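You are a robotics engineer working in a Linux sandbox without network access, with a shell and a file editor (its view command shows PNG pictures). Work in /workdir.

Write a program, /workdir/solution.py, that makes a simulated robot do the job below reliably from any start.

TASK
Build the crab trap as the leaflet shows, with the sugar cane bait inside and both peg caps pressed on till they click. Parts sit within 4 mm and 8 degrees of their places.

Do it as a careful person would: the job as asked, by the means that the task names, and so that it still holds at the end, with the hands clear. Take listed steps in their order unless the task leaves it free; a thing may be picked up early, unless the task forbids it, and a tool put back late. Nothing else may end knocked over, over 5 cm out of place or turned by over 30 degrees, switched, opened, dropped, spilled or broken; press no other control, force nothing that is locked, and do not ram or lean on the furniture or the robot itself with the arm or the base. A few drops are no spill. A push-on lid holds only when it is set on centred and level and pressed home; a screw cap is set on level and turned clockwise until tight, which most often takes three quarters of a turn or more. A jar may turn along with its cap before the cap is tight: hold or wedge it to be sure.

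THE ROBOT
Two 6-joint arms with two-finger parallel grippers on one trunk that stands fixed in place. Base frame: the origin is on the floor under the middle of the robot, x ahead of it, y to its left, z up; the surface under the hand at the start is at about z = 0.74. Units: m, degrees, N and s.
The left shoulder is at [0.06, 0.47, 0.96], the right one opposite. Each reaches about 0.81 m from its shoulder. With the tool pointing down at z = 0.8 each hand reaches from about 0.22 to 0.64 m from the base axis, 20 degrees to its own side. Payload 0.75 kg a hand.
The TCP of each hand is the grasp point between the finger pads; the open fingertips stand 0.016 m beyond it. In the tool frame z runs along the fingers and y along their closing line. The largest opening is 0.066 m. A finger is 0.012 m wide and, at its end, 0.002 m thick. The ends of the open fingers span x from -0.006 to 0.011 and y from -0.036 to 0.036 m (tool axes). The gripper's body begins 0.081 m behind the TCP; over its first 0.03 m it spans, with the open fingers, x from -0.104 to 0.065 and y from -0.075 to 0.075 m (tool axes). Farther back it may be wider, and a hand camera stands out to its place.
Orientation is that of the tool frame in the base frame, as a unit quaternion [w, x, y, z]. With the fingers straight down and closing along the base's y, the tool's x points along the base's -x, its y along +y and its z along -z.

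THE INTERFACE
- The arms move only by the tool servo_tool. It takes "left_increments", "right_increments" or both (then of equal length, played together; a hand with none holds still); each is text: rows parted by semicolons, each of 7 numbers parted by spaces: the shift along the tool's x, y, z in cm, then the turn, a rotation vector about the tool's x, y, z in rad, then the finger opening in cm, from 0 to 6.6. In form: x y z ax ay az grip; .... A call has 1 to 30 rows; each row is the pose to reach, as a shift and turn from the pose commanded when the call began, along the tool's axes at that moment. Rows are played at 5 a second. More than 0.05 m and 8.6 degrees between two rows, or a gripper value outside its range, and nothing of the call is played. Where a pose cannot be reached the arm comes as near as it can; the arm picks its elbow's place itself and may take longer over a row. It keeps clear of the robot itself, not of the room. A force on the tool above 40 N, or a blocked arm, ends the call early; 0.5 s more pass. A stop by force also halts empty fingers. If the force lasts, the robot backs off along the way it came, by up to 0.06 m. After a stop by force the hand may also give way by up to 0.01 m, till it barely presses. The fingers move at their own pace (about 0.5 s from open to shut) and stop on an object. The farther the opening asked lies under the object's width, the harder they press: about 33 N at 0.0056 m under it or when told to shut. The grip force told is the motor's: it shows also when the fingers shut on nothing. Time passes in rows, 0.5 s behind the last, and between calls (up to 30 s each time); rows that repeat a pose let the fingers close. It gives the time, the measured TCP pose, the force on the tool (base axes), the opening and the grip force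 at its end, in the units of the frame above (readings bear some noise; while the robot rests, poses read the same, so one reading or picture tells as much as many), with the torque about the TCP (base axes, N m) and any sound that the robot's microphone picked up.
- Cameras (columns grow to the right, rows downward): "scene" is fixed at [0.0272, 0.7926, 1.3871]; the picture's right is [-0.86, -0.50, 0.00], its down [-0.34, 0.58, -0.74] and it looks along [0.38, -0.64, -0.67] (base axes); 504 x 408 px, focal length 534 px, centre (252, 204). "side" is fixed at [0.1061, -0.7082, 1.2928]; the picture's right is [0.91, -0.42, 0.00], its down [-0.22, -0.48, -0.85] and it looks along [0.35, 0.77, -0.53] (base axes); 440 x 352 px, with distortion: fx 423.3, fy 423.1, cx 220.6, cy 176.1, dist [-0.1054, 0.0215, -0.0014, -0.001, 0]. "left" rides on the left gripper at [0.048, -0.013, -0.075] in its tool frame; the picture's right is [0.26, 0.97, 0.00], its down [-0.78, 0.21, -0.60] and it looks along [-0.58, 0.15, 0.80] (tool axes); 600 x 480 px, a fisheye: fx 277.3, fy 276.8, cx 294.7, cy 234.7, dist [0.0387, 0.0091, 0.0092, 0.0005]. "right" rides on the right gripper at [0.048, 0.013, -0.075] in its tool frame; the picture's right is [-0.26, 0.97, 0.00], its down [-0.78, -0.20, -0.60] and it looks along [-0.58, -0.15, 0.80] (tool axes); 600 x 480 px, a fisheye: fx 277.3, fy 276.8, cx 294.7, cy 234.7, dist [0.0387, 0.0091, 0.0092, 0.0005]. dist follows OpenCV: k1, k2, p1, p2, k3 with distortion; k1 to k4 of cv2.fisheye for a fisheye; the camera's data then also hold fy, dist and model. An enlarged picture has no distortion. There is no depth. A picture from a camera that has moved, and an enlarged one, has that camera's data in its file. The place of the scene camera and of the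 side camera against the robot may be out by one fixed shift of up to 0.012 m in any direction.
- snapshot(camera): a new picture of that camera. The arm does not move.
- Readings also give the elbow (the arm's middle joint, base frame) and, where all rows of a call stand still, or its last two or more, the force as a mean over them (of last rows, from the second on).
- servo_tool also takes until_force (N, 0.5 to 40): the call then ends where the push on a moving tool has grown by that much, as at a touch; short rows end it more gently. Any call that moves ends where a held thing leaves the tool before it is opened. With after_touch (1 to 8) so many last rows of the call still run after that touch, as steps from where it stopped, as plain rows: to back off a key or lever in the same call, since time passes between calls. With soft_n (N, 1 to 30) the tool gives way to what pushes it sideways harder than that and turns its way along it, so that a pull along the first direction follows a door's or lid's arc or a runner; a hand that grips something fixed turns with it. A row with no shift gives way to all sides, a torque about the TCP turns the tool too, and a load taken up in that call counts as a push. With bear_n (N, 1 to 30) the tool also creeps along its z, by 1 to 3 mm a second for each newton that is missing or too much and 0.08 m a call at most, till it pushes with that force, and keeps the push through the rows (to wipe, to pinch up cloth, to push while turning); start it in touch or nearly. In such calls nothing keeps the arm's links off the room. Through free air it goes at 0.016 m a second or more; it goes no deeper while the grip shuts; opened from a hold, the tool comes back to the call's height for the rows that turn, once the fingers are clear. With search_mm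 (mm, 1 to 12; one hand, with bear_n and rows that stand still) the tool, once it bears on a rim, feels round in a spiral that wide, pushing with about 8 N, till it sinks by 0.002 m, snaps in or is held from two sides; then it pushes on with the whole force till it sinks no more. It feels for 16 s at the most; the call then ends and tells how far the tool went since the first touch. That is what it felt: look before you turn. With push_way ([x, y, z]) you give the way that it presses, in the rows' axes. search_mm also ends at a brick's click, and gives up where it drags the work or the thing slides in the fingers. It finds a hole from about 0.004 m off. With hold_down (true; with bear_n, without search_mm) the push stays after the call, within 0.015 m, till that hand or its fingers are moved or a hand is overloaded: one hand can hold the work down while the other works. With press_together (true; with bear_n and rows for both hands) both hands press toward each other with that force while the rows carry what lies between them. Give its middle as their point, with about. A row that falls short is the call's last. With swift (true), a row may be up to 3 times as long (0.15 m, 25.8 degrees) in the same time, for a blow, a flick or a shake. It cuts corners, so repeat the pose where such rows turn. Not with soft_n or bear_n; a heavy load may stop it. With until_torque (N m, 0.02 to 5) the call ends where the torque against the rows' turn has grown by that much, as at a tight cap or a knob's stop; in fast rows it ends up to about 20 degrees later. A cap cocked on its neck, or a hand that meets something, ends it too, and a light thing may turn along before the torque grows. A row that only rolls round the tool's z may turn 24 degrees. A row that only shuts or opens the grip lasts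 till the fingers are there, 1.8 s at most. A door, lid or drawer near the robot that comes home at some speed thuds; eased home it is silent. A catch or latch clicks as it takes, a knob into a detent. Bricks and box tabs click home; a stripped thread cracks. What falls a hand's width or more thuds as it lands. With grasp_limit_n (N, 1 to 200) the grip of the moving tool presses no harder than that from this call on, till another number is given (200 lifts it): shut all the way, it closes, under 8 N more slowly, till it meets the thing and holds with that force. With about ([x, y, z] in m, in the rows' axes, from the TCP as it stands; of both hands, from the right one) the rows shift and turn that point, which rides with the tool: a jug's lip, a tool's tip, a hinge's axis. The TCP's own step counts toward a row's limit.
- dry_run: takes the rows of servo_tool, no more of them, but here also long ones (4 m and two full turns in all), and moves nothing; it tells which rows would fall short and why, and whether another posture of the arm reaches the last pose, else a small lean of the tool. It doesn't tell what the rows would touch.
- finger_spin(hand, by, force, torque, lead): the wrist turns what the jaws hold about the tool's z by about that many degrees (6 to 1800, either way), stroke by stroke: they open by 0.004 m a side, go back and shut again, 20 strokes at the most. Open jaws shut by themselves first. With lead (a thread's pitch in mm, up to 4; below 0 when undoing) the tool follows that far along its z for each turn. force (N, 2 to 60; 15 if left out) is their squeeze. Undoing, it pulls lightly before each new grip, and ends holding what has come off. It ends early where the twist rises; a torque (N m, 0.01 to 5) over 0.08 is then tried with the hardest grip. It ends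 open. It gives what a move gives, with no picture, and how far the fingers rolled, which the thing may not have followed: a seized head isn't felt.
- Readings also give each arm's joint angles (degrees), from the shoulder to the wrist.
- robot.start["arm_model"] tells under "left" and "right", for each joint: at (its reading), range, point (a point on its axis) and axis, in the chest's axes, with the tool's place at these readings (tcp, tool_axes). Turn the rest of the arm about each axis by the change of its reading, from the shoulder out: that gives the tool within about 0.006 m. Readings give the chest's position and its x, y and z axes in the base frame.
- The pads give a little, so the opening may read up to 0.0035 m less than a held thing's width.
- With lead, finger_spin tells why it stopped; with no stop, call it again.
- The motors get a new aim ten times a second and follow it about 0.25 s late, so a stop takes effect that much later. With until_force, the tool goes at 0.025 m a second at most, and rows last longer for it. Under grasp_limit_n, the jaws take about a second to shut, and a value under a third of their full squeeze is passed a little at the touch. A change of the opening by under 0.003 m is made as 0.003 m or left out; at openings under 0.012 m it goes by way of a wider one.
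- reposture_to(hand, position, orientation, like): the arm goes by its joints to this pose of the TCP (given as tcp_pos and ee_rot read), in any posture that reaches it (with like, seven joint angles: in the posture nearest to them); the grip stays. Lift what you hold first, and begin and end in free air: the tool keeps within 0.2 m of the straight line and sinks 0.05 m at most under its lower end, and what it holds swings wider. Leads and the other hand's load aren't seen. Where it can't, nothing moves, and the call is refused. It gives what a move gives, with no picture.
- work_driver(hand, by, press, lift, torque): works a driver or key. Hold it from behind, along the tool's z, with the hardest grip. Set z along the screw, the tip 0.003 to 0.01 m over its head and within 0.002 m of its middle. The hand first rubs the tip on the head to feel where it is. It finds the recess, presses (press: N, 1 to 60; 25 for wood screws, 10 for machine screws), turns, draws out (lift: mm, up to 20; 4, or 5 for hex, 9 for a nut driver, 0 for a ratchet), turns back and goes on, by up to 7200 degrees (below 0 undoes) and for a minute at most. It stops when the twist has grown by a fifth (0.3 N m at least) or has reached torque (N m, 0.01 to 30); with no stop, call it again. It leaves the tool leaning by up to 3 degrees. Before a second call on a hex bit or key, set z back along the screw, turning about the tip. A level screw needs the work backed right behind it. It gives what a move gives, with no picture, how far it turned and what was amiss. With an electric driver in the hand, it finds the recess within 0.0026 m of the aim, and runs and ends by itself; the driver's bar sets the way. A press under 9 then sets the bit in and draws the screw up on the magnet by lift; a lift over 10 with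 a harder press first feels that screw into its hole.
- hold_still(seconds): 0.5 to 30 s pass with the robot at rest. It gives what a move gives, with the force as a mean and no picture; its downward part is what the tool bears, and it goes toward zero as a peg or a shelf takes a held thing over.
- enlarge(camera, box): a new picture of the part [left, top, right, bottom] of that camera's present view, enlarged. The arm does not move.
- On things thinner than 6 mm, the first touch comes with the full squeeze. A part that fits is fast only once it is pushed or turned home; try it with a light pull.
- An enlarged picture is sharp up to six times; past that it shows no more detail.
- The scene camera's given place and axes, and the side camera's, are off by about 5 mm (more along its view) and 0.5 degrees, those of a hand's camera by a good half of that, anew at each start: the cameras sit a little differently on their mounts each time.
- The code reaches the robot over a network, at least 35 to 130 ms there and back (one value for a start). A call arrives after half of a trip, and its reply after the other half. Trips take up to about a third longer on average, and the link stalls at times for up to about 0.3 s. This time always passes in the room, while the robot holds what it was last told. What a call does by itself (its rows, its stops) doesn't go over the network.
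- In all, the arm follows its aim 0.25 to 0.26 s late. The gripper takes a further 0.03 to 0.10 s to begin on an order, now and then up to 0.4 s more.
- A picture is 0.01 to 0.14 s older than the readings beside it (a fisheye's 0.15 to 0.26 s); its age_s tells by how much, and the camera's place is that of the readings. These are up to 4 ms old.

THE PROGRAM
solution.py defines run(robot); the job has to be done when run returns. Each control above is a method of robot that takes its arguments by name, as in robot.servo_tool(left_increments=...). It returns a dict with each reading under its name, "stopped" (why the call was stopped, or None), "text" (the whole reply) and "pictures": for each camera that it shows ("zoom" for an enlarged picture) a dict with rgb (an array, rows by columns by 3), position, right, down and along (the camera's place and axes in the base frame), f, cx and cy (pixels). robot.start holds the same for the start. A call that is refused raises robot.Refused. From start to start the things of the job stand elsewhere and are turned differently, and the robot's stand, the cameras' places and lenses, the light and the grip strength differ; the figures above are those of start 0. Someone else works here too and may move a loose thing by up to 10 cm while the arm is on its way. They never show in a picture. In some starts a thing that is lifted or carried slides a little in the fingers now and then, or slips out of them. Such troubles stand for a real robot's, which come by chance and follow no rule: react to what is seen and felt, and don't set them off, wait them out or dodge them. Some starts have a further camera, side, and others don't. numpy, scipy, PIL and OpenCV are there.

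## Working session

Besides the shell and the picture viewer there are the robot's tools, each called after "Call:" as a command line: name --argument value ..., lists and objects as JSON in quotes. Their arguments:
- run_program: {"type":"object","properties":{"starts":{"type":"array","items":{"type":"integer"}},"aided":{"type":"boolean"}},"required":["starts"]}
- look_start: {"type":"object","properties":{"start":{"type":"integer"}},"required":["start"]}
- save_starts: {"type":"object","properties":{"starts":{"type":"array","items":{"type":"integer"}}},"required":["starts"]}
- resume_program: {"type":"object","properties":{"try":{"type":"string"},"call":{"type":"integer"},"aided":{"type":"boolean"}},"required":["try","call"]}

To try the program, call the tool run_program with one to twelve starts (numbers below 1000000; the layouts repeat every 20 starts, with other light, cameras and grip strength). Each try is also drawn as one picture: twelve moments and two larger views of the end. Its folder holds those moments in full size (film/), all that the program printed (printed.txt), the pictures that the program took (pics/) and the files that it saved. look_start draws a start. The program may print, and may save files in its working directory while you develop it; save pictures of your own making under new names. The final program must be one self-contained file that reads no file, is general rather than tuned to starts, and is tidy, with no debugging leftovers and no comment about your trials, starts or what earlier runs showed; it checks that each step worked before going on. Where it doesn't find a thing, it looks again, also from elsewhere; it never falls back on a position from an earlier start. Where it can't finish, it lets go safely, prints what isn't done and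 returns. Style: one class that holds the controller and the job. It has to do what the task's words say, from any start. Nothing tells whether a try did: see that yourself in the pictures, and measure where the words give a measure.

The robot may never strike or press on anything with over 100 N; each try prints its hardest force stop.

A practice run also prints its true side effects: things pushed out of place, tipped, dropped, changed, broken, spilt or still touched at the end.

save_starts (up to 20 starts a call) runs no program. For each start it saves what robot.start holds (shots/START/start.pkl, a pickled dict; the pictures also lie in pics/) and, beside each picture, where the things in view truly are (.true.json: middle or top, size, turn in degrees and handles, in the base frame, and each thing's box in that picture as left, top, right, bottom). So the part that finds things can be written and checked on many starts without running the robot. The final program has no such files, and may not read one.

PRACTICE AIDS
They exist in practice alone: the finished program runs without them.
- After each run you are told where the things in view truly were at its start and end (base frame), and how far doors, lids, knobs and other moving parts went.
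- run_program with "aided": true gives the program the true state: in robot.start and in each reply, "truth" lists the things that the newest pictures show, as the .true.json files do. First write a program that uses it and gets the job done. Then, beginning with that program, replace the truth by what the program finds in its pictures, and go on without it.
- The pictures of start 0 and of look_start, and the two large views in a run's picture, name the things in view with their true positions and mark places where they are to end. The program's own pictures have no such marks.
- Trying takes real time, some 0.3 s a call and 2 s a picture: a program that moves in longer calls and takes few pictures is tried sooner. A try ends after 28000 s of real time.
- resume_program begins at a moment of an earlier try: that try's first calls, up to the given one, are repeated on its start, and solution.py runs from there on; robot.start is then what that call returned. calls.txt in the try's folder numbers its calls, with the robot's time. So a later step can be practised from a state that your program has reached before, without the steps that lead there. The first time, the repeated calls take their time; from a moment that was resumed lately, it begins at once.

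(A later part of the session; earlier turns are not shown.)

```bash
cd /workdir && cat src/a_head.py src/b_geom.py
```

```text
"""Builds the crab trap with two arms, guided by the hand cameras.

Lengths are in mm and angles in degrees unless said otherwise. Poses are 4x4
matrices. Every thing has a measured shape whose edges are fitted to the
pictures; one Kalman filter holds the things' poses together with the errors of
the arms' joints and camera mounts.
"""
import itertools
from types import SimpleNamespace

import cv2
import numpy as np
from scipy.sparse import csr_matrix
from scipy.sparse.csgraph import dijkstra
from scipy.spatial.transform import Rotation

HANDS = ("left", "right")
TABLE = 740.0
DOWN = np.diag([-1.0, 1.0, -1.0, 1.0])


def shift(x=0.0, y=0.0, z=0.0):
    """Pure translation."""
    pose = np.eye(4)
    pose[:3, 3] = x, y, z
    return pose


def turn(axis, angle):
    """Rotation about the x, y or z axis; an array of angles gives an array of poses."""
    angle = np.radians(angle)
    i, j = {"x": (1, 2), "y": (2, 0), "z": (0, 1)}[axis]
    pose = np.tile(np.eye(4), np.shape(angle) + (1, 1))
    pose[..., i, i] = pose[..., j, j] = np.cos(angle)
    pose[..., j, i] = np.sin(angle)
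    pose[..., i, j] = -np.sin(angle)
    return pose


def inverse(pose):
    return np.linalg.inv(pose)


def apply(pose, points):
    """Points carried by a pose, or by each of an array of poses."""
    points = np.asarray(points, float)
    if points.ndim == 1:
        return pose[..., :3, :3] @ points + pose[..., :3, 3]
    return points @ np.swapaxes(pose[..., :3, :3], -1, -2) + pose[..., None, :3, 3]


def twisted(pose, twist):
    """The pose shifted by twist[:3] and turned about its origin by twist[3:] (rad)."""
    result = pose.copy()
    result[:3, :3] = Rotation.from_rotvec(twist[3:]).as_matrix() @ pose[:3, :3]
    result[:3, 3] += twist[:3]
    return result


def difference(goal, pose):
    """The twist that takes pose to goal."""
    rotation = Rotation.from_matrix(goal[:3, :3] @ pose[:3, :3].T)
    return np.r_[goal[:3, 3] - pose[:3, 3], rotation.as_rotvec()]


def heading(pose):
    return np.degrees(np.arctan2(pose[1, 0], pose[0, 0]))


def level(pose, height):
    """The pose stood upright at this height."""
    return shift(*pose[:2, 3], height) @ turn("z", heading(pose))


def length(vectors):
    return np.linalg.norm(vectors, axis=-1)


def unit(vectors):
    return vectors / (length(vectors)[..., None] + 1e-12)


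def both_sides(boxes):
    """The boxes and their mirror images in y."""
    return [box for x0, x1, y0, y1, z0, z1 in boxes
            for box in ((x0, x1, y0, y1, z0, z1), (x0, x1, -y1, -y0, z0, z1))]


def holed_bar(x0, x1, half_width, z0, z1, holes):
    """Boxes of a bar along x with square holes, each given as (x, half its width)."""
    boxes = []
    for x, half in holes:
        boxes.append((x0, x - half, -half_width, half_width, z0, z1))
        boxes += both_sides([(x - half, x + half, half, half_width, z0, z1)])
        x0 = x + half
    return boxes + [(x0, x1, -half_width, half_width, z0, z1)]


def grooved_posts(end, top):
    """Boxes of the frame's two posts at its +x or -x end."""
    plan = ((107.7, 124.4, 42.6, 59.2), (100.5, 107.7, 51.9, 59.2),
            (117.1, 124.4, 35.4, 42.6), (100.5, 107.7, 35.4, 42.6))
    return both_sides([(*sorted((end * x0, end * x1)), y0, y1, 15, top)
                       for x0, x1, y0, y1 in plan])


# Shapes stand on z = 0. Boxes are (x0, x1, y0, y1, z0, z1), turned pieces are
# (x, y, profile of (radius, z)) and rings, the sharp round edges, (x, y, radius, z).
PEGS = ((-112.4, 47.2), (-112.4, -47.2))
SHAPES = {
    "frame": dict(
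        paint="dark wood",
        boxes=[(-125, 125, -60, 60, 0, 15)] + grooved_posts(1, 132) + grooved_posts(-1, 91.2),
        turned=[(x, y, ((4, 91.2), (4, 112.8))) for x, y in PEGS]
        + [(-64, 0, ((2.3, 15), (2.3, 35)))],
        rings=[(x, y, r, z) for x, y in PEGS for r, z in ((4, 91.2), (3.2, 114))]),
    "bait": dict(
        paint="cane", turned=[(0, 0, ((12, 0), (12, 40)))],
        rings=[(0, 0, 12, 0), (0, 0, 12, 40)]),
    "board": dict(paint="wood", bevel=0.9, boxes=[(-106.5, 106.5, -4, 4, 0, 75)]),
    "grille": dict(
        paint="pale wood", bevel=0.8,
        boxes=[(-30.7, 30.7, -4, 4, 0, 12.5), (-30.7, 30.7, -4, 4, 62.5, 75),
               (-41.5, -30.7, -4, 4, 0, 75), (30.7, 41.5, -4, 4, 0, 75)]),
    "roof": dict(
        paint="wood",
        boxes=[(-111.5, 111.5, -60, 60, 0, 9.6)]
        + holed_bar(-76.5, 98.6, 14, 9.6, 26, ((-48.5, 6.4), (13.5, 5.9))),
        rings=[(-99, y, 4.7, 9.6) for _, y in PEGS]),
    "cap": dict(
        paint="dark wood", turned=[(0, 0, ((10.4, 0), (10.4, 16.5), (7.5, 18.8), (0.5, 20)))],
        rings=[(0, 0, 10.4, 0)]),
    "door": dict(
        paint="red",
        boxes=[(-41.5, 41.5, -4, 4, 0, 126), (-41.5, -7.3, -4, 4, 126, 140),
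               (7.3, 41.5, -4, 4, 126, 140)]),
    "rest": dict(
        paint="blue",
        boxes=[(-5.4, 5.4, -5.4, 5.4, 0, 20), (-8.8, 8.8, -14, 14, 20, 45.3)]
        + both_sides([(-8.8, 8.8, 7.1, 14, 45.3, 63)])),
    "lever": dict(
        paint="green",
        boxes=[(-84, 104.5, -6, 6, 0, 12), (-47.3, -41.9, -11, 11, 0, 12),
               (-20.1, -14.7, -11, 11, 0, 12)],
        turned=[(-93, 0, ((11.4, 0), (11.4, 12)))],
        rings=[(-93, 0, 11.4, 0), (-93, 0, 11.4, 12), (-93, 0, 6.2, 12)]),
    "stick": dict(
        paint="white",
        turned=[(0, 0, ((4.6, 0), (4.6, 100))), (0, 0, ((11.1, 100), (11.1, 115.5), (8, 119)))],
        rings=[(0, 0, 4.6, 0), (0, 0, 11.1, 100), (0, 0, 8, 119)]),
    "tray": dict(
        paint="pale wood",
        boxes=[(-168, 82, -22, 78, 0, 8), (22, 32, 41, 73, 8, 18), (-108, -98, 41, 73, 8, 18)]
        + holed_bar(-68, 17, 14, 8, 32, ((-51.4, 6.2), (0, 5.3)))),
    "rack": dict(
        paint="pale wood", bevel=0.7,
        boxes=[(-115, 115, -85, 85, 0, 8), (-100, 100, 4.6, 14.7, 8, 25.5),
               (-100, 100, -14.7, -4.6, 8, 25.5)]
        + both_sides([(-100, 100, 47.3, 57.4, 8, 25.5), (-100, 100, 66.6, 76.7, 8, 25.5)])),
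}
ROUND = ("bait", "cap", "stick")
SMALL = ("bait", "cap", "rest")
PLATES = ("board", "grille", "door")

# The leaflet's steps, and each part's seats in the frame.
STEPS = ("bait", "board", "board", "grille", "roof", "cap", "cap", "door", "rest", "lever", "stick")
SEATS = {
    "bait": [shift(-64, 0, 15)],
    "board": [shift(0, y, 15) for _, y in PEGS],
    "grille": [shift(-112.4, 0, 15) @ turn("z", 90)],
    "roof": [shift(-13.4, 0, 91.2)],
    "cap": [shift(x, y, 100.8) for x, y in PEGS],
    "door": [shift(112.4, 0, 15) @ turn("z", 90)],
    "rest": [shift(0, 0, 97.2)],
    "lever": [shift(31, 0, 142.5)],
    "stick": [shift(-62, 0, 55)],
}


def new_gate(rim, sways, x=0.0, pivot=None, host=None):
    """A narrow place on a part's way in, in the frame or in a host that is fitted to it.

    The part meets it with its point at x, at the height rim above the seat. It is felt for by
    these sways, which turn the part about its point at pivot where that is already held.
    """
    return SimpleNamespace(rim=rim, sways=sways, x=x, pivot=pivot, host=host)


def zigzag(across, along):
    """Sways to and fro across a slot, which spread out along it."""
    spread = np.repeat((0, 0, 0.5, -0.5, 1, -1, 0.7, -0.7), 2)
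    return np.outer((-1) ** np.arange(16), across) + np.outer(spread, along)


def star(radius):
    """Sways that pass near the middle from all sides."""
    angle = np.radians(np.arange(18) * 160)
    return np.c_[np.cos(angle), np.sin(angle)] * np.linspace(0.4, 1, 18)[:, None] * radius


GATES = {
    "bait": [new_gate(22, star(4))],
    "board": [new_gate(117, zigzag((0, 3), (0, 0)), 106.5),
              new_gate(76.2, zigzag((0, 3), (0, 0)), -106.5, pivot=106.5)],
    "grille": [new_gate(99, zigzag((0, 1), (0, 1))), new_gate(76.2, zigzag((3, 0), (0, 1.5)))],
    "roof": [new_gate(22.8, star(4.5), -99)],
    "cap": [new_gate(13.2, star(4))],
    "door": [new_gate(117, zigzag((3, 0), (0, 2)))],
    "rest": [new_gate(20, star(4), host="roof")],
    "lever": [new_gate(17.7, zigzag((0, 1), (1.5, 0)), -31, host="rest")],
    "stick": [new_gate(99.5, star(0), host="lever"), new_gate(62.2, star(1.5), host="roof")],
}
# Shifts along the frame on the way in, as (heights, shifts): they keep a part's end off the posts.
DETOURS = {"board": ((60, 70, 99, 108), (0, 1.5, 1.5, -2.5)), "roof": ((32, 40), (0, -4))}

# How a part is gripped: its width between the pads and the places (x, y, z) of the grip.
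GRIPS = {
    "frame": (24, [(x, y, z) for x, z in ((112.4, 116), (-112.4, 75)) for _, y in PEGS]),
    "bait": (24, [(0, 0, 30)]),
    "board": (8, [(x, 0, 58) for x in (-62, -45, -25, 0, 25, 45, 62)]),
    "grille": (8, [(x, 0, 65) for x in (-30, -15, 0, 15, 30)]),
    "roof": (28, [(0, 0, 20.5)]),
    "cap": (21, [(0, 0, 12.5)]),
    "door": (8, [(x, 0, z) for x in (-25, 0, 25) for z in (100, 114)]),
    "rest": (28, [(0, 0, 46)]),
    "lever": (12, [(8, 0, 11), (25, 0, 11)]),
    "stick": (22, [(0, 0, 108)]),
}
PAD = np.array([3.0, 0.0, 8.0])

# The hand as balls (x, y, z, radius) in tool axes; a finger's y counts from its pad.
FINGER_BALLS = np.array([
    (0.5, 2, 13, 3), (6, 2, 13, 3), (-2, 5, 2, 5), (7, 5, 2, 5), (-4, 9, -12, 8), (7, 9, -12, 8),
    (-9, 13, -30, 10), (9, 13, -30, 10), (-17, 16, -50, 11), (0, 16, -50, 11), (17, 16, -50, 11),
    (-12, 16, -68, 10), (10, 16, -68, 10)])
BODY_BALLS = np.array(
    [(x, y, -88, 16) for x in (-18, 10) for y in (-62, -31, 0, 31, 62)]
    + [(x, y, z, r) for x, z, r in ((55, -84, 13), (-94, -116, 20), (-72, -124, 20))
       for y in (-11, 11)]
    + [(35, 0, -90, 12), (-8, 0, -125, 36), (-5, 0, -165, 34), (0, 0, -200, 36)])

# What to keep off, in the tray's axes: the leaflets on their stands at the back of the bench,
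# each a slab from (y, z) to (y, z) between two x, and the neighbours' work at both ends.
STANDS = (((243, 0), (435, 265), -190, 230), ((245, 265), (437, 0), 234, 660),
          ((260, 0), (295, 195), 277, 610), ((245, 265), (437, 0), -620, -194),
          ((260, 0), (295, 195), -570, -230))
NEIGHBOURS = ((-700, -240, -60, 200, 0, 36), (-700, -310, -100, 250, 0, 70),
              (760, 1200, -100, 400, 0, 250), (234, 660, 243, 440, 0, 4))
BENCH_FRONT, BENCH_BACK = -105, 243
ROBOT_AND_TABLE = ((-300, 172, -900, 900, 0, 833), (172, 2000, -2000, 2000, 0, TABLE))

JOINT_RANGE = np.array([(-175, 175), (-104, 70), (2, 178), (-175, 175), (-105, 126), (-175, 175)])
SHOULDERS = {"left": np.array([60.0, 470.0, 960.0]), "right": np.array([60.0, -470.0, 960.0])}
JOINT_STIFFNESS = np.array([300, 300, 300, 60, 60, 60])  # N m / rad
UPPER_ARM, FOREARM, WRIST_TO_TCP = (60.0, 0.0, 300.0), 300.0, 199.7


def joint_frames(hand, q):
    """Frames of the six joints and of the tool for joint angles q[..., 6]."""
    q = np.moveaxis(np.asarray(q, float), -1, 0)
    links = (shift(*SHOULDERS[hand]), shift(), shift(*UPPER_ARM), shift(z=FOREARM), shift(), shift())
    frames = [np.eye(4)]
    for link, axis, angle in zip(links, "zyyzyz", q):
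        frames.append(frames[-1] @ link @ turn(axis, angle))
    return frames[1:] + [frames[-1] @ shift(z=WRIST_TO_TCP)]


def tool_pose(hand, q):
    return joint_frames(hand, q)[-1]


def jacobian(hand, q, point):
    """How a point on the tool shifts and turns with each joint."""
    frames = np.array(joint_frames(hand, q))
    axes = frames[range(6), :3, (2, 1, 1, 2, 1, 2)]
    return np.c_[np.cross(axes, point - frames[:6, :3, 3]), axes].T


def joint_angles(hand, pose):
    """Elbow-up joint angles for tool poses, NaN where there are none."""
    x, y, z = np.moveaxis(apply(pose, (0, 0, -WRIST_TO_TCP)) - SHOULDERS[hand], -1, 0)
    upper, crank = np.hypot(UPPER_ARM[0], UPPER_ARM[2]), np.arctan2(UPPER_ARM[0], UPPER_ARM[2])
    cosine = (x * x + y * y + z * z - upper ** 2 - FOREARM ** 2) / (2 * upper * FOREARM)
    bend = np.arccos(np.where(abs(cosine) < 1, cosine, np.nan))
    lean = np.arctan2(np.hypot(x, y), z) - np.arctan2(FOREARM * np.sin(bend),
                                                      upper + FOREARM * np.cos(bend))
    waist, shoulder, elbow = np.degrees([np.arctan2(y, x), lean - crank, bend + crank])
    wrist = np.swapaxes(turn("z", waist) @ turn("y", shoulder + elbow), -1, -2) @ pose
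    roll, pitch, spin = np.degrees([np.arctan2(wrist[..., 1, 2], wrist[..., 0, 2]),
                                    np.arccos(np.clip(wrist[..., 2, 2], -1, 1)),
                                    np.arctan2(wrist[..., 2, 1], -wrist[..., 2, 0])])
    return np.stack([waist, shoulder, elbow, roll, pitch, spin], -1)


def reachable(q):
    """Whether joint angles keep clear of the limits, a straight elbow and a straight wrist."""
    inside = ((q > JOINT_RANGE[:, 0] + 8) & (q < JOINT_RANGE[:, 1] - 8)).all(-1)
    return inside & (q[..., 2] > 27) & (q[..., 4] > 15) & (abs(q[..., 3]) < 80)

# The fingers as the hand camera sees them (y counts from the pad): straight edges, by which
# the camera's mount is calibrated, and convex pieces that cover them.
FINGER_EDGES = np.array([
    (7.96, 0, 16.12, -0.75, -0.09, 15.99), (-1.02, -0.13, 16.09, -10.51, 2.55, -10.26),
    (-10.52, 2.55, -10.25, -24.44, 6.42, -49.26), (2.66, 1.72, -1.22, -16.55, 6.97, -54.53),
    (2.34, 1.63, -0.57, 10.39, 5.97, -41.93), (8.7, -0.28, 17.17, 18.01, 5.34, -32.85),
    (8.47, 1.71, 17.06, 18.6, 22.9, -32.65), (-17.45, 6.97, -55.74, 10.96, 7.47, -55.62)])
FINGER_PIECES = (
    [(8.5, 0, 16.5), (-1.2, 0, 16.5), (8.5, 2, 16.5), (-1, 2, 16), (18.5, 5.5, -35),
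     (19, 24, -33), (-27, 6.5, -55), (-20, 24, -55)],
    [(x, y, z) for x, z in ((18, -35), (24, -41), (26.5, -45), (27.3, -49), (26, -54), (20, -59),
                            (-26, -58)) for y in (6.5, 26)],
    [(x, y, z) for x in (-20, 20) for y in (7.5, 26.5) for z in (-55, -76)])

# Colours as (lowest hue, highest hue, lowest saturation, highest saturation, lowest value).
PAINTS = {
    "dark wood": (2, 30, 0.45, 1.1, 0.05), "wood": (10, 34, 0.42, 1.1, 0.1),
    "pale wood": (28, 55, 0.25, 0.9, 0.15), "red": (-12, 16, 0.5, 1.1, 0.15),
    "cane": (52, 90, 0.4, 1.1, 0.15), "green": (95, 165, 0.35, 1.1, 0.08),
    "blue": (185, 235, 0.4, 1.1, 0.08), "white": (-180, 360, -1, 0.25, 0.55),
}


def box_edges(box, step):
    """Points along a box's twelve edges, and the axis that each runs along."""
    points, axes = [], []
    for axis in range(3):
        spans = [box[2 * i:2 * i + 2] for i in range(3)]
        low, high = spans[axis]
        count = max(1, round((high - low) / step))
        spans[axis] = low + (high - low) * (np.arange(count) + 0.5) / count
        points += itertools.product(*spans)
        axes += [axis] * (4 * count)
    return np.array(points, float), np.array(axes)


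def circle(x, y, radius, z, count):
    """Points on a level circle, and its directions there."""
    angle = np.arange(count) * 2 * np.pi / count
    cos, sin = np.cos(angle), np.sin(angle)
    return np.c_[x + radius * cos, y + radius * sin, np.full(count, z)], np.c_[-sin, cos, 0 * cos]


def build_shape(paint, boxes=(), turned=(), rings=(), bevel=0.0):
    """Samples a shape's edges, its turned faces and points just inside it.

    An edge sample is a point, the edge's direction and the normals of the two faces there.
    """
    boxes = np.array(boxes, float).reshape(-1, 6)
    edges, inner, faces, cylinders = [], [], [], []
    for box in boxes:
        points, axes = box_edges(box, 2.0)
        along, u, v = (np.eye(3)[(axes + i) % 3] for i in range(3))
        quarters = np.array([(1, 1), (1, -1), (-1, -1), (-1, 1)])
        around = np.stack([points + 0.2 * (a * u + b * v) + 0.013 * along
                           for a, b in quarters])[:, :, None]
        solid = ((around > boxes[:, 0::2]) & (around < boxes[:, 1::2])).all(-1).any(-1)
        out = -quarters[solid.argmax(0)] * (solid.sum(0) == 1)[:, None]
        edges.append(np.c_[points, along, out[:, :1] * u, out[:, 1:] * v][solid.sum(0) % 2 == 1])
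        inner.append(box_edges(box + np.tile([2, -2], 3), 8.0)[0])
    for x, y, profile in turned:
        for (r0, z0), (r1, z1) in zip(profile, profile[1:]):
            cylinders.append((x, y, min(r0, r1), z0, z1))
            slope = np.array([r1 - r0, z1 - z0])
            count = max(1, round(length(slope) / 2))
            for r, z in (r0, z0) + np.outer((np.arange(count) + 0.5) / count, slope):
                faces.append((x, y, r, z, *unit(slope)))
                inner.append(circle(x, y, max(r - 2, 0), z, 5)[0])
    edges += [np.pad(np.hstack(circle(*ring, round(np.pi * ring[2]))), ((0, 0), (0, 6)))
              for ring in rings]
    edges = np.vstack(edges)
    edges = edges[np.unique(np.round(edges[:, :3] + 0.21 * edges[:, 3:6]), axis=0, return_index=True)[1]]
    order = np.random.default_rng(0).permutation
    bounds = np.array(list(boxes) + [(x - r, x + r, y - r, y + r, z0, z1)
                                     for x, y, r, z0, z1 in cylinders])
    low, high = bounds[:, 0::2].min(0), bounds[:, 1::2].max(0)
    return SimpleNamespace(
        paint=paint, bevel=bevel, boxes=boxes, cylinders=cylinders, faces=np.array(faces).reshape(-1, 6),
        edges=order(edges), inner=order(np.vstack(inner))[:70], bounds=bounds,
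        middle=(low + high) / 2, size=high - low,
        balls=np.pad(np.vstack([box_edges(box, 30.0)[0] for box in bounds]
                               + [list(itertools.product(*box.reshape(3, 2))) for box in bounds]),
                     ((0, 0), (0, 1))))


def contour(shape, eye):
    """Points and directions along which the turned faces pass out of sight of the eye."""
    x, y, radius, z, run, rise = shape.faces.T
    dx, dy = eye[0] - x, eye[1] - y
    cosine = (radius + run / rise * (eye[2] - z)) / (np.hypot(dx, dy) + 1e-9)
    found = []
    for side in (1, -1):
        angle = np.arctan2(dy, dx) + side * np.arccos(np.clip(cosine, -1, 1))
        cos, sin = np.cos(angle), np.sin(angle)
        found.append(np.c_[x + radius * cos, y + radius * sin, z,
                           run * cos, run * sin, rise][abs(cosine) < 1])
    return np.pad(np.vstack(found), ((0, 0), (0, 6)))


def rounded(edges, bevel, eye):
    """Where the eye sees edge samples, given that the edges are rounded off."""
    points, along, first, second = np.split(edges, 4, axis=1)
    sight, corner = eye - points, first + second
    grazing = unit(np.cross(along, sight))
    grazing *= np.sign((grazing * corner).sum(1))[:, None]
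    both = ((sight * first).sum(1) > 0) & ((sight * second).sum(1) > 0)
    return points + bevel * (np.where(both[:, None], unit(corner), grazing) - corner)


def hidden(shape, points, eye):
    """Which of the points the shape hides from the eye; all in the shape's axes."""
    skin = 0.15
    ray = eye - points
    ray[abs(ray) < 1e-9] = 1e-9
    first = (shape.boxes[:, 0::2] + skin - points[:, None]) / ray[:, None]
    second = (shape.boxes[:, 1::2] - skin - points[:, None]) / ray[:, None]
    enter, leave = np.minimum(first, second).max(2), np.maximum(first, second).min(2)
    result = ((leave > np.maximum(enter, 0)) & (enter < 1)).any(1)
    square = (ray[:, :2] ** 2).sum(1)
    for x, y, radius, z0, z1 in shape.cylinders:
        offset = points[:, :2] - (x, y)
        middle = -(offset * ray[:, :2]).sum(1) / square
        half = np.sqrt(np.maximum(
            middle ** 2 - ((offset ** 2).sum(1) - (radius - skin) ** 2) / square, 0))
        ends = (np.array([[z0 + skin], [z1 - skin]]) - points[:, 2]) / ray[:, 2]
        enter = np.maximum(middle - half, ends.min(0))
        result |= (np.minimum(middle + half, ends.max(0)) > np.maximum(enter, 0)) & (enter < 1)
    return result


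def clearance(poses, balls, obstacles):
    """For each pose, the smallest gap between its balls and obstacles, each (pose, boxes)."""
    centres = apply(poses, balls[:, :3])
    gaps = np.full(len(poses), 60.0)
    for pose, boxes in obstacles:
        local = apply(inverse(pose), centres)
        outside = np.maximum(boxes[:, 0::2].min(0) - local, local - boxes[:, 1::2].max(0))
        rows, columns = np.nonzero(outside.max(-1) - balls[:, 3] < gaps[:, None])
        near = local[rows, columns, None]
        beyond = np.maximum(boxes[:, 0::2] - near, near - boxes[:, 1::2])
        distance = length(np.maximum(beyond, 0)) + np.minimum(beyond.max(-1), 0)
        np.minimum.at(gaps, rows, distance.min(-1) - balls[columns, 3])
    return gaps


def hand_balls(opening):
    finger = FINGER_BALLS + (0, opening / 2, 0, 0)
    return np.vstack([finger, finger * (1, -1, 1, 1), BODY_BALLS])


def between(first, last, count):
    """Evenly spaced poses from first to last, both included."""
    twist = difference(last, first)
    return np.array([twisted(first, share * twist) for share in np.linspace(0, 1, count)])


def project(view, points):
    """Pixels of points given in the fisheye camera's axes."""
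    radius = np.hypot(points[..., 0], points[..., 1]) + 1e-9
    angle = np.arctan2(radius, points[..., 2])
    bent = angle * np.polyval(view.lens, angle * angle)
    return points[..., :2] * (bent / radius)[..., None] * view.focal + view.centre


def pixel_values(image, pixels):
    """Nearest pixels of an image whose border holds the value for what lies outside."""
    columns = np.clip(pixels[..., 0] + 0.5, 0, image.shape[1] - 1).astype(int)
    rows = np.clip(pixels[..., 1] + 0.5, 0, image.shape[0] - 1).astype(int)
    return image[rows, columns]


def edge_offsets(view, pixels, normals, width):
    """How far along their normals the picture's edges lie from the pixels, with weights."""
    reach = np.ceil(2.5 * width) + 1.5
    steps = np.arange(-reach, reach + 0.1, 0.5)
    across = pixels[:, None] + steps[:, None] * normals[:, None]
    along = normals[:, None, ::-1] * (1, -1)
    profile = np.mean([cv2.remap(view.image, (across + k * along).astype(np.float32), None,
                                 cv2.INTER_LINEAR, borderMode=cv2.BORDER_REPLICATE)
                       for k in range(-2, 3)], axis=0)
    slope = length(profile[:, 4:] - profile[:, :-4])
    before, here, after = slope[:, :-2], slope[:, 1:-1], slope[:, 2:]
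    peak = (here >= before) & (here > after)
    place = steps[3:-3] + peak * 0.25 * (before - after) / np.minimum(before - 2 * here + after, -1e-6)
    faint = 7 + 0.1 * profile[:, 3:-3].mean(2)
    support = peak * here ** 2 / (here ** 2 + faint ** 2) * np.exp(-0.5 * (place / width) ** 2)
    total = support.sum(1)
    return (support * place).sum(1) / (total + 1e-9), total / (total + 0.2)


def edge_map(view, blur):
    """Edge strength above its surroundings, blurred, for each of eight directions."""
    if not view.edges:
        gx, gy = (cv2.Sobel(view.image, cv2.CV_32F, *order) / 4 for order in ((1, 0), (0, 1)))
        xx, xy, yy = (gx * gx).sum(2), (gx * gy).sum(2), (gy * gy).sum(2)
        faint = 10 + 0.12 * view.image.mean(2)
        layers = []
        for angle in np.arange(8) * np.pi / 8:
            cos, sin = float(np.cos(angle)), float(np.sin(angle))
            square = np.maximum(cos * cos * xx + 2 * cos * sin * xy + sin * sin * yy, 0)
            layers.append((square / (xx + yy + 1e-3)) ** 4 * square / (square + faint ** 2))
        view.edges[0] = np.dstack(layers) * view.clear[..., None]
    if blur not in view.edges:
        near = cv2.GaussianBlur(view.edges[0], (0, 0), blur)
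        view.edges[blur] = (near - cv2.blur(near, (round(8 * blur) + 9,) * 2)) * view.clear[..., None]
    return view.edges[blur]


def paint_map(view, paint):
    """How well each pixel has this colour, from 0 to 1."""
    if paint not in view.paints:
        low, high, pale, rich, dark = PAINTS[paint]
        hue, saturation, value = cv2.split(cv2.cvtColor(view.image / 255, cv2.COLOR_RGB2HSV))
        hue = np.where(hue > 300, hue - 360, hue)
        margin = np.minimum.reduce([(hue - low) / 6, (high - hue) / 6, (saturation - pale) / 0.12,
                                    (rich - saturation) / 0.12, (value / dark - 1) * 2])
        view.paints[paint] = np.where(view.clear, np.clip(margin + 0.5, 0, 1), 0.3)
    return view.paints[paint]
```

```bash
cd /workdir && cat src/c_vision.py
```

```text
class Trouble(Exception):
    """Something did not go as it should."""


class Node(SimpleNamespace):
    """A pose in the tree of what is known; it equals only itself."""

    __eq__, __ne__, __hash__ = object.__eq__, object.__ne__, object.__hash__


class CrabTrapBuilder:
    """Sees the parts, moves the arms and builds the trap."""

    # Uncertainties, as three shifts and three turns.
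    JOINT_DOUBT = (0.6, 0.8, 0.8, 1.8, 1.8, 3.0)
    SAG_DOUBT = (0.7, 0.7, 0.7, 0.15, 0.15, 0.15)
    MOUNT_DOUBT = (3.0, 3.0, 3.5, 0.3, 0.3, 0.3)
    SHAPE_DOUBT = (0.12, 0.12, 0.12, 0.06, 0.06, 0.06)
    TRAP_DOUBT = (0.8, 0.8, 0.8, 0.3, 0.3, 0.4)

    def __init__(self, robot):
        self.robot = robot
        self.random = np.random.default_rng(0)
        self.shapes = {kind: build_shape(**shape) for kind, shape in SHAPES.items()}
        self.covariance = np.zeros((0, 0))
        self.nodes, self.things, self.sounds = [], [], []
        self.arms = [self.new_arm(hand) for hand in HANDS]
        self.read(robot.start)

    # ---- What is known: a tree of poses with one covariance ----

    def new_node(self, parent, pose, **fields):
        first = len(self.covariance)
        self.covariance = np.pad(self.covariance, (0, 6))
        node = Node(slot=slice(first, first + 6), parent=parent, pose=pose, **fields)
        self.nodes.append(node)
        return node

    def new_arm(self, hand):
        start = self.robot.start
        read, picture = self.read_pose(start, hand), start["pictures"][hand]
        camera = shift(*picture["position"] * 1000)
        camera[:3, :3] = Rotation.from_matrix(
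            np.c_[picture["right"], picture["down"], picture["along"]]).as_matrix()
        arm = self.new_node(None, read, hand=hand, offsets=np.zeros(6), command=read,
                            anchored=False, q=joint_angles(hand, read), opening=66.0, held=None,
                            slide=np.zeros(6))
        arm.tool = self.new_node(arm, shift())
        arm.camera = self.new_node(arm.tool, inverse(read) @ camera)
        self.covariance[arm.slot, arm.slot] = np.diag(np.radians(self.JOINT_DOUBT) ** 2)
        self.doubt(arm.tool, self.SAG_DOUBT)
        self.doubt(arm.camera, self.MOUNT_DOUBT)
        return arm

    def new_thing(self, kind, pose):
        thing = self.new_node(None, pose, kind=kind, shape=self.shapes[kind], fitted=False)
        self.things.append(thing)
        return thing

    @staticmethod
    def read_pose(reply, hand):
        pose = shift(*np.array(reply[hand + "_tcp_pos"]) * 1000)
        pose[:3, :3] = Rotation.from_quat(np.roll(reply[hand + "_ee_rot"], -1)).as_matrix()
        return pose

    def read(self, reply):
        """Takes in a reply's readings. An arm's sag is forgotten as its posture changes."""
        self.reply = reply
        self.sounds.append(str(reply.get("heard", "")))
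        for arm in self.arms:
            q = joint_angles(arm.hand, self.read_pose(reply, arm.hand))
            if np.isnan(q).any():
                side = -1 if arm.hand == "left" else 1
                q = np.delete(reply[arm.hand + "_joint angles"], 2) * (side, 1, 1, side, 1, side)
            keep = np.exp(-length(q - arm.q) / 60)
            self.doubt(arm.tool, np.sqrt(1 - keep ** 2) * np.array(self.SAG_DOUBT), keep)
            arm.tool.pose = twisted(shift(), keep * difference(arm.tool.pose, shift()))
            arm.q, arm.pose = q, tool_pose(arm.hand, q + arm.offsets)
            arm.width = reply[arm.hand + "_width"] * 1000

    def where(self, node):
        return shift() if node is None else self.where(node.parent) @ node.pose

    @staticmethod
    def spread(sigma, lever=(0, 0, 0)):
        """Covariance of a twist whose turns are about a point at -lever from its origin."""
        root = np.diag(np.r_[sigma[:3], np.radians(sigma[3:])])
        root[:3, 3:] = np.cross(root[3:, 3:], lever).T
        return root @ root.T

    def doubt(self, node, sigma, keep=1.0, pivot=None):
        """Makes a pose less certain, in its parent's axes; keep scales what was known."""
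        self.covariance[node.slot] *= keep
        self.covariance[:, node.slot] *= keep
        lever = np.zeros(3) if pivot is None else node.pose[:3, 3] - pivot
        self.covariance[node.slot, node.slot] += self.spread(sigma, lever)

    def attach(self, thing, parent, pose, sigma, pivot=None):
        thing.parent, thing.pose = parent, pose
        self.doubt(thing, sigma, 0.0, pivot)

    def sensitivity(self, node, point):
        """How a point that rides on a node shifts and turns with each unknown."""
        result = np.zeros((6, len(self.covariance)))
        while node is not None:
            if hasattr(node, "offsets"):
                result[:, node.slot] = jacobian(node.hand, node.q + node.offsets, point)
            else:
                axes = self.where(node.parent)[:3, :3].T
                result[:, node.slot] = np.block([
                    [axes, 0 * axes], [np.cross(axes, point - self.where(node)[:3, 3]), axes]]).T
            node = node.parent
        return result

    def learn(self, link, fit):
        """Kalman update by a fit; link tells how the fitted pose depends on the unknowns."""
        gain = self.covariance @ link.T
        change = gain @ fit.pull
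        self.covariance -= gain @ fit.weight @ gain.T
        self.covariance = (self.covariance + self.covariance.T) / 2
        for node in self.nodes:
            if hasattr(node, "offsets"):
                node.offsets += np.degrees(change[node.slot])
                node.pose = tool_pose(node.hand, node.q + node.offsets)
            else:
                node.pose = twisted(node.pose, change[node.slot])

    # ---- Seeing ----

    def view(self, arm, picture=None):
        """A picture of the hand's camera, evenly exposed, with the fingers masked."""
        picture = picture or self.robot.snapshot(camera=arm.hand)["pictures"][arm.hand]
        view = SimpleNamespace(
            arm=arm, edges={}, paints={}, lens=np.r_[picture["dist"][::-1], 1],
            focal=np.array([picture["f"], picture["fy"]]),
            centre=np.array([picture["cx"], picture["cy"]]) - 0.5)
        image = cv2.GaussianBlur(picture["rgb"].astype(np.float32), (0, 0), 0.7)
        view.clear = self.clear_pixels(view, image.shape[:2])
        view.image = image * float(np.clip(95 / np.median(image[view.clear]), 0.8, 2.0))
        return view

    def clear_pixels(self, view, size):
        """The pixels that show the room, not the fingers or the lens's dark rim."""
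        rows, columns = np.indices(size)
        mask = (np.hypot(columns - view.centre[0], rows - view.centre[1]) > 315) | (rows > 440)
        mask = np.pad(mask[1:-1, 1:-1], 1, constant_values=True).astype(np.uint8)
        for piece, side in itertools.product(FINGER_PIECES, (1, -1)):
            corners = apply(inverse(view.arm.camera.pose),
                            np.add(piece, (0, view.arm.width / 2, 0)) * (1, side, 1))
            ahead = corners[corners[:, 2] >= 1]
            cuts = [ahead + (point - ahead) * (ahead[:, 2:] - 1) / (ahead[:, 2:] - point[2])
                    for point in corners[corners[:, 2] < 1]]
            corners = np.vstack([ahead] + cuts)
            order = cv2.convexHull(np.float32(corners[:, :2] / corners[:, 2:]), returnPoints=False)
            hull = unit(corners[order.ravel()])
            rim = np.linspace(hull, np.roll(hull, -1, 0), 8, axis=1).reshape(-1, 3)
            cv2.fillPoly(mask, [np.round(project(view, rim)).astype(np.int32)], 1)
        return cv2.dilate(mask, np.ones((7, 7), np.uint8)) == 0

    def in_sight(self, view, thing, points, moved):
        """Indices of a thing's points that nothing else hides; moved holds poses on trial."""
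        camera = self.where(view.arm.camera)
        pixels = project(view, apply(inverse(camera), points))
        seen = np.flatnonzero(pixel_values(view.clear, pixels))
        for other in self.things:
            if other is not thing and len(seen):
                back = inverse(moved[other] if other in moved else self.where(other))
                local, eye = apply(back, points[seen]), apply(back, camera[:3, 3])
                aside = length(np.cross(unit(local - eye), other.shape.middle - eye))
                if aside.min() < length(other.shape.size) / 2:
                    seen = seen[~hidden(other.shape, local, eye)]
        return seen

    def outline(self, view, group, pose):
        """Visible edge points, about three pixels apart, and their directions.

        The group is a thing at this pose followed by the parts that ride on it.
        """
        if group[0].kind == "fingers":
            return apply(pose, group[0].edges[:, :3]), group[0].edges[:, 3:] @ pose[:3, :3].T
        moved = {group[0]: pose, **{part: pose @ part.pose for part in group[1:]}}
        found = []
        for part, place in moved.items():
            eye = apply(inverse(place), self.where(view.arm.camera)[:3, 3])
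            edges = np.vstack([part.shape.edges, contour(part.shape, eye)])
            sight = edges[:, :3] - eye
            across = length(np.cross(unit(sight), edges[:, 3:6]))
            spacing = 2 * view.focal[0] * across / length(sight)
            edges = edges[np.arange(len(edges)) * 0.618034 % 1 < spacing / 3]
            edges = edges[~hidden(part.shape, edges[:, :3], eye)]
            points = apply(place, rounded(edges, part.shape.bevel, eye))
            seen = self.in_sight(view, part, points, moved)
            found.append(np.c_[points, edges[:, 3:6] @ place[:3, :3].T][seen])
        return np.split(np.vstack(found), 2, axis=1)

    def painted_points(self, view, group, pose):
        """Points of a thing at which its colour should show."""
        if len(group) > 1 or group[0].kind == "fingers":
            return np.zeros((0, 3))
        inner = apply(pose, group[0].shape.inner)
        return inner[self.in_sight(view, group[0], inner, {})]

    def linearise(self, view, points, directions, origin):
        """Pixels and normals of edge points, and how a twist moves them along the normals."""
        back = inverse(self.where(view.arm.camera))
        local = apply(back, points)
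        pixels = project(view, local)
        slopes = np.stack([project(view, local + 0.01 * axis) - pixels
                           for axis in back[:3, :3].T], axis=1) / 0.01
        normals = unit(np.einsum("nij,ni->nj", slopes, directions))[:, ::-1] * (-1, 1)
        push = np.einsum("nij,nj->ni", slopes, normals)
        return pixels, normals, np.c_[push, np.cross(points - origin, push)]

    def search(self, view, group, pose, prior):
        """The pose within the prior whose edges and colour best match the picture."""
        points, directions = self.outline(view, group, pose)
        if len(points) < 10:
            return pose
        some = self.random.permutation(len(points))[:110]
        points, origin = points[some], pose[:3, 3]
        _, normals, slopes = self.linearise(view, points, directions[some], origin)
        values, vectors = np.linalg.eigh(prior)
        root = vectors * np.sqrt(np.maximum(values, 0))
        motion = (slopes @ root).T @ (slopes @ root) / len(points)
        reach = np.sqrt(np.trace(motion))
        if reach < 1.3:
            return pose
        bins = np.round(np.arctan2(normals[:, 1], normals[:, 0]) / np.pi * 8).astype(int) % 8
        points = np.vstack([points, self.painted_points(view, group, pose)[:40]])
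        back = inverse(self.where(view.arm.camera))
        blurs = [blur for blur in (5.0, 2.5) if reach > 1.6 * blur] + [1.2, 1.2]
        samples = 1.3 * self.random.standard_normal((int(min(2000, 200 * reach)), 6))
        for blur in blurs:
            twists = samples @ root.T
            turns = back[:3, :3] @ Rotation.from_rotvec(twists[:, 3:]).as_matrix()
            local = ((points - origin) @ np.swapaxes(turns, 1, 2)
                     + apply(back, origin + twists[:, :3])[:, None])
            pixels = project(view, local.astype(np.float32))
            strength = pixel_values(edge_map(view, blur), pixels[:, :len(bins)])
            score = strength[:, range(len(bins)), bins].mean(1) * np.sqrt(blur)
            if len(points) > len(bins):
                paint = paint_map(view, group[0].shape.paint)
                score += 0.25 * pixel_values(paint, pixels[:, len(bins):]).mean(1)
            best = samples[np.argsort(0.002 * (samples ** 2).sum(1) - score)[:25]]
            jitter = np.linalg.cholesky(inverse(2 * np.eye(6) + 3 * motion / blur ** 2))
            samples = np.vstack([best, np.repeat(best, 20, 0)
                                 + self.random.standard_normal((500, 6)) @ jitter.T])
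        return twisted(pose, root @ best[0])

    def fit(self, view, group, start, prior):
        """Fits a group's edges to the picture; None where too little of it is in sight."""
        prior = prior + self.spread(self.TRAP_DOUBT if len(group) > 1 else self.SHAPE_DOUBT)
        pose = self.search(view, group, start, prior)
        for widths in ((2.0, 1.4), (1.0, 0.8, 0.8)):
            points, directions = self.outline(view, group, pose)
            if len(points) < 10:
                return None
            points, directions = apply(inverse(pose), points), directions @ pose[:3, :3]
            for width in widths:
                pixels, normals, slopes = self.linearise(
                    view, apply(pose, points), directions @ pose[:3, :3].T, pose[:3, 3])
                offsets, support = edge_offsets(view, pixels, normals, width)
                weighted = slopes.T * support * 0.5 / width ** 2
                information = weighted @ slopes
                blend = inverse(np.eye(6) + information @ prior)
                pull = blend @ weighted @ (offsets + slopes @ difference(pose, start))
                pose = twisted(start, prior @ pull)
        inner, colour = self.painted_points(view, group, pose), 1.0
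        if len(inner):
            pixels = project(view, apply(inverse(self.where(view.arm.camera)), inner))
            colour = pixel_values(paint_map(view, group[0].shape.paint), pixels).mean()
        return SimpleNamespace(pose=pose, pull=pull, weight=blend @ information, count=len(points),
                               edges=support.mean(), colour=colour, surprise=pull @ prior @ pull)

    def link(self, view, thing):
        """How the thing's pose against the camera depends on the unknowns."""
        origin = self.where(thing)[:3, 3]
        return self.sensitivity(thing, origin) - self.sensitivity(view.arm.camera, origin)

    def slack(self, thing):
        """Covariance of a shift that a thing may have made unnoticed."""
        if thing.fitted:
            return self.spread((2, 2, 6, 2, 2, 2))
        if thing.parent:
            return self.spread((5, 0.1, 8, 0.3, 7, 0.3), thing.pose[:3, 3] - PAD)
        return self.spread((6, 6, 0, 0, 0, 4))

    def track(self, view, group, thorough=False):
        """Refines a group's pose by a picture: True, False where it isn't there, None if unseen."""
        thing = group[0]
        link, pose = self.link(view, thing), self.where(thing)
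        prior = link @ self.covariance @ link.T
        fit = self.fit(view, group, pose, prior)
        self.note("fit", view, group, fit)
        if fit is None:
            return None
        if thorough and (fit.edges < 0.68 or fit.surprise > 15):
            own = link[:, thing.slot]
            wider = self.fit(view, group, pose, prior + own @ self.slack(thing) @ own.T)
            self.note("wider", view, group, wider)
            needed = max(0.55, fit.edges + 0.05 * self.convincing(fit))
            if wider and self.convincing(wider) and wider.edges > needed:
                self.covariance[thing.slot, thing.slot] += self.slack(thing)
                fit = wider
        if self.convincing(fit):
            self.learn(link, fit)
        return self.convincing(fit)

    @staticmethod
    def convincing(fit):
        return fit.edges > 0.5 and fit.colour > 0.1 and fit.surprise < 40

    def calibrate_mount(self, view):
        """Finds where the camera sits on the hand by the edges of the fingers."""
        arm = view.arm
        first, last = FINGER_EDGES[:, :3], FINGER_EDGES[:, 3:]
        points = np.linspace(first, last, 16)[1:-1].reshape(-1, 3) + (0, arm.width / 2, 0)
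        edges = np.c_[points, np.tile(unit(last - first), (14, 1))]
        fingers = SimpleNamespace(kind="fingers", edges=np.vstack([edges, edges * (1, -1, 1, 1, -1, 1)]))
        bare = SimpleNamespace(**{**vars(view), "edges": {}, "clear": np.ones_like(view.clear)})
        tool = self.where(arm.tool)
        link = self.sensitivity(arm.tool, tool[:3, 3]) - self.sensitivity(arm.camera, tool[:3, 3])
        fit = self.fit(bare, [fingers], tool, link @ self.covariance @ link.T)
        self.note("fit", view, [fingers], fit)
        if self.convincing(fit):
            self.learn(link, fit)
        view.clear = self.clear_pixels(view, view.clear.shape)

    def note(self, *what):
        pass
```

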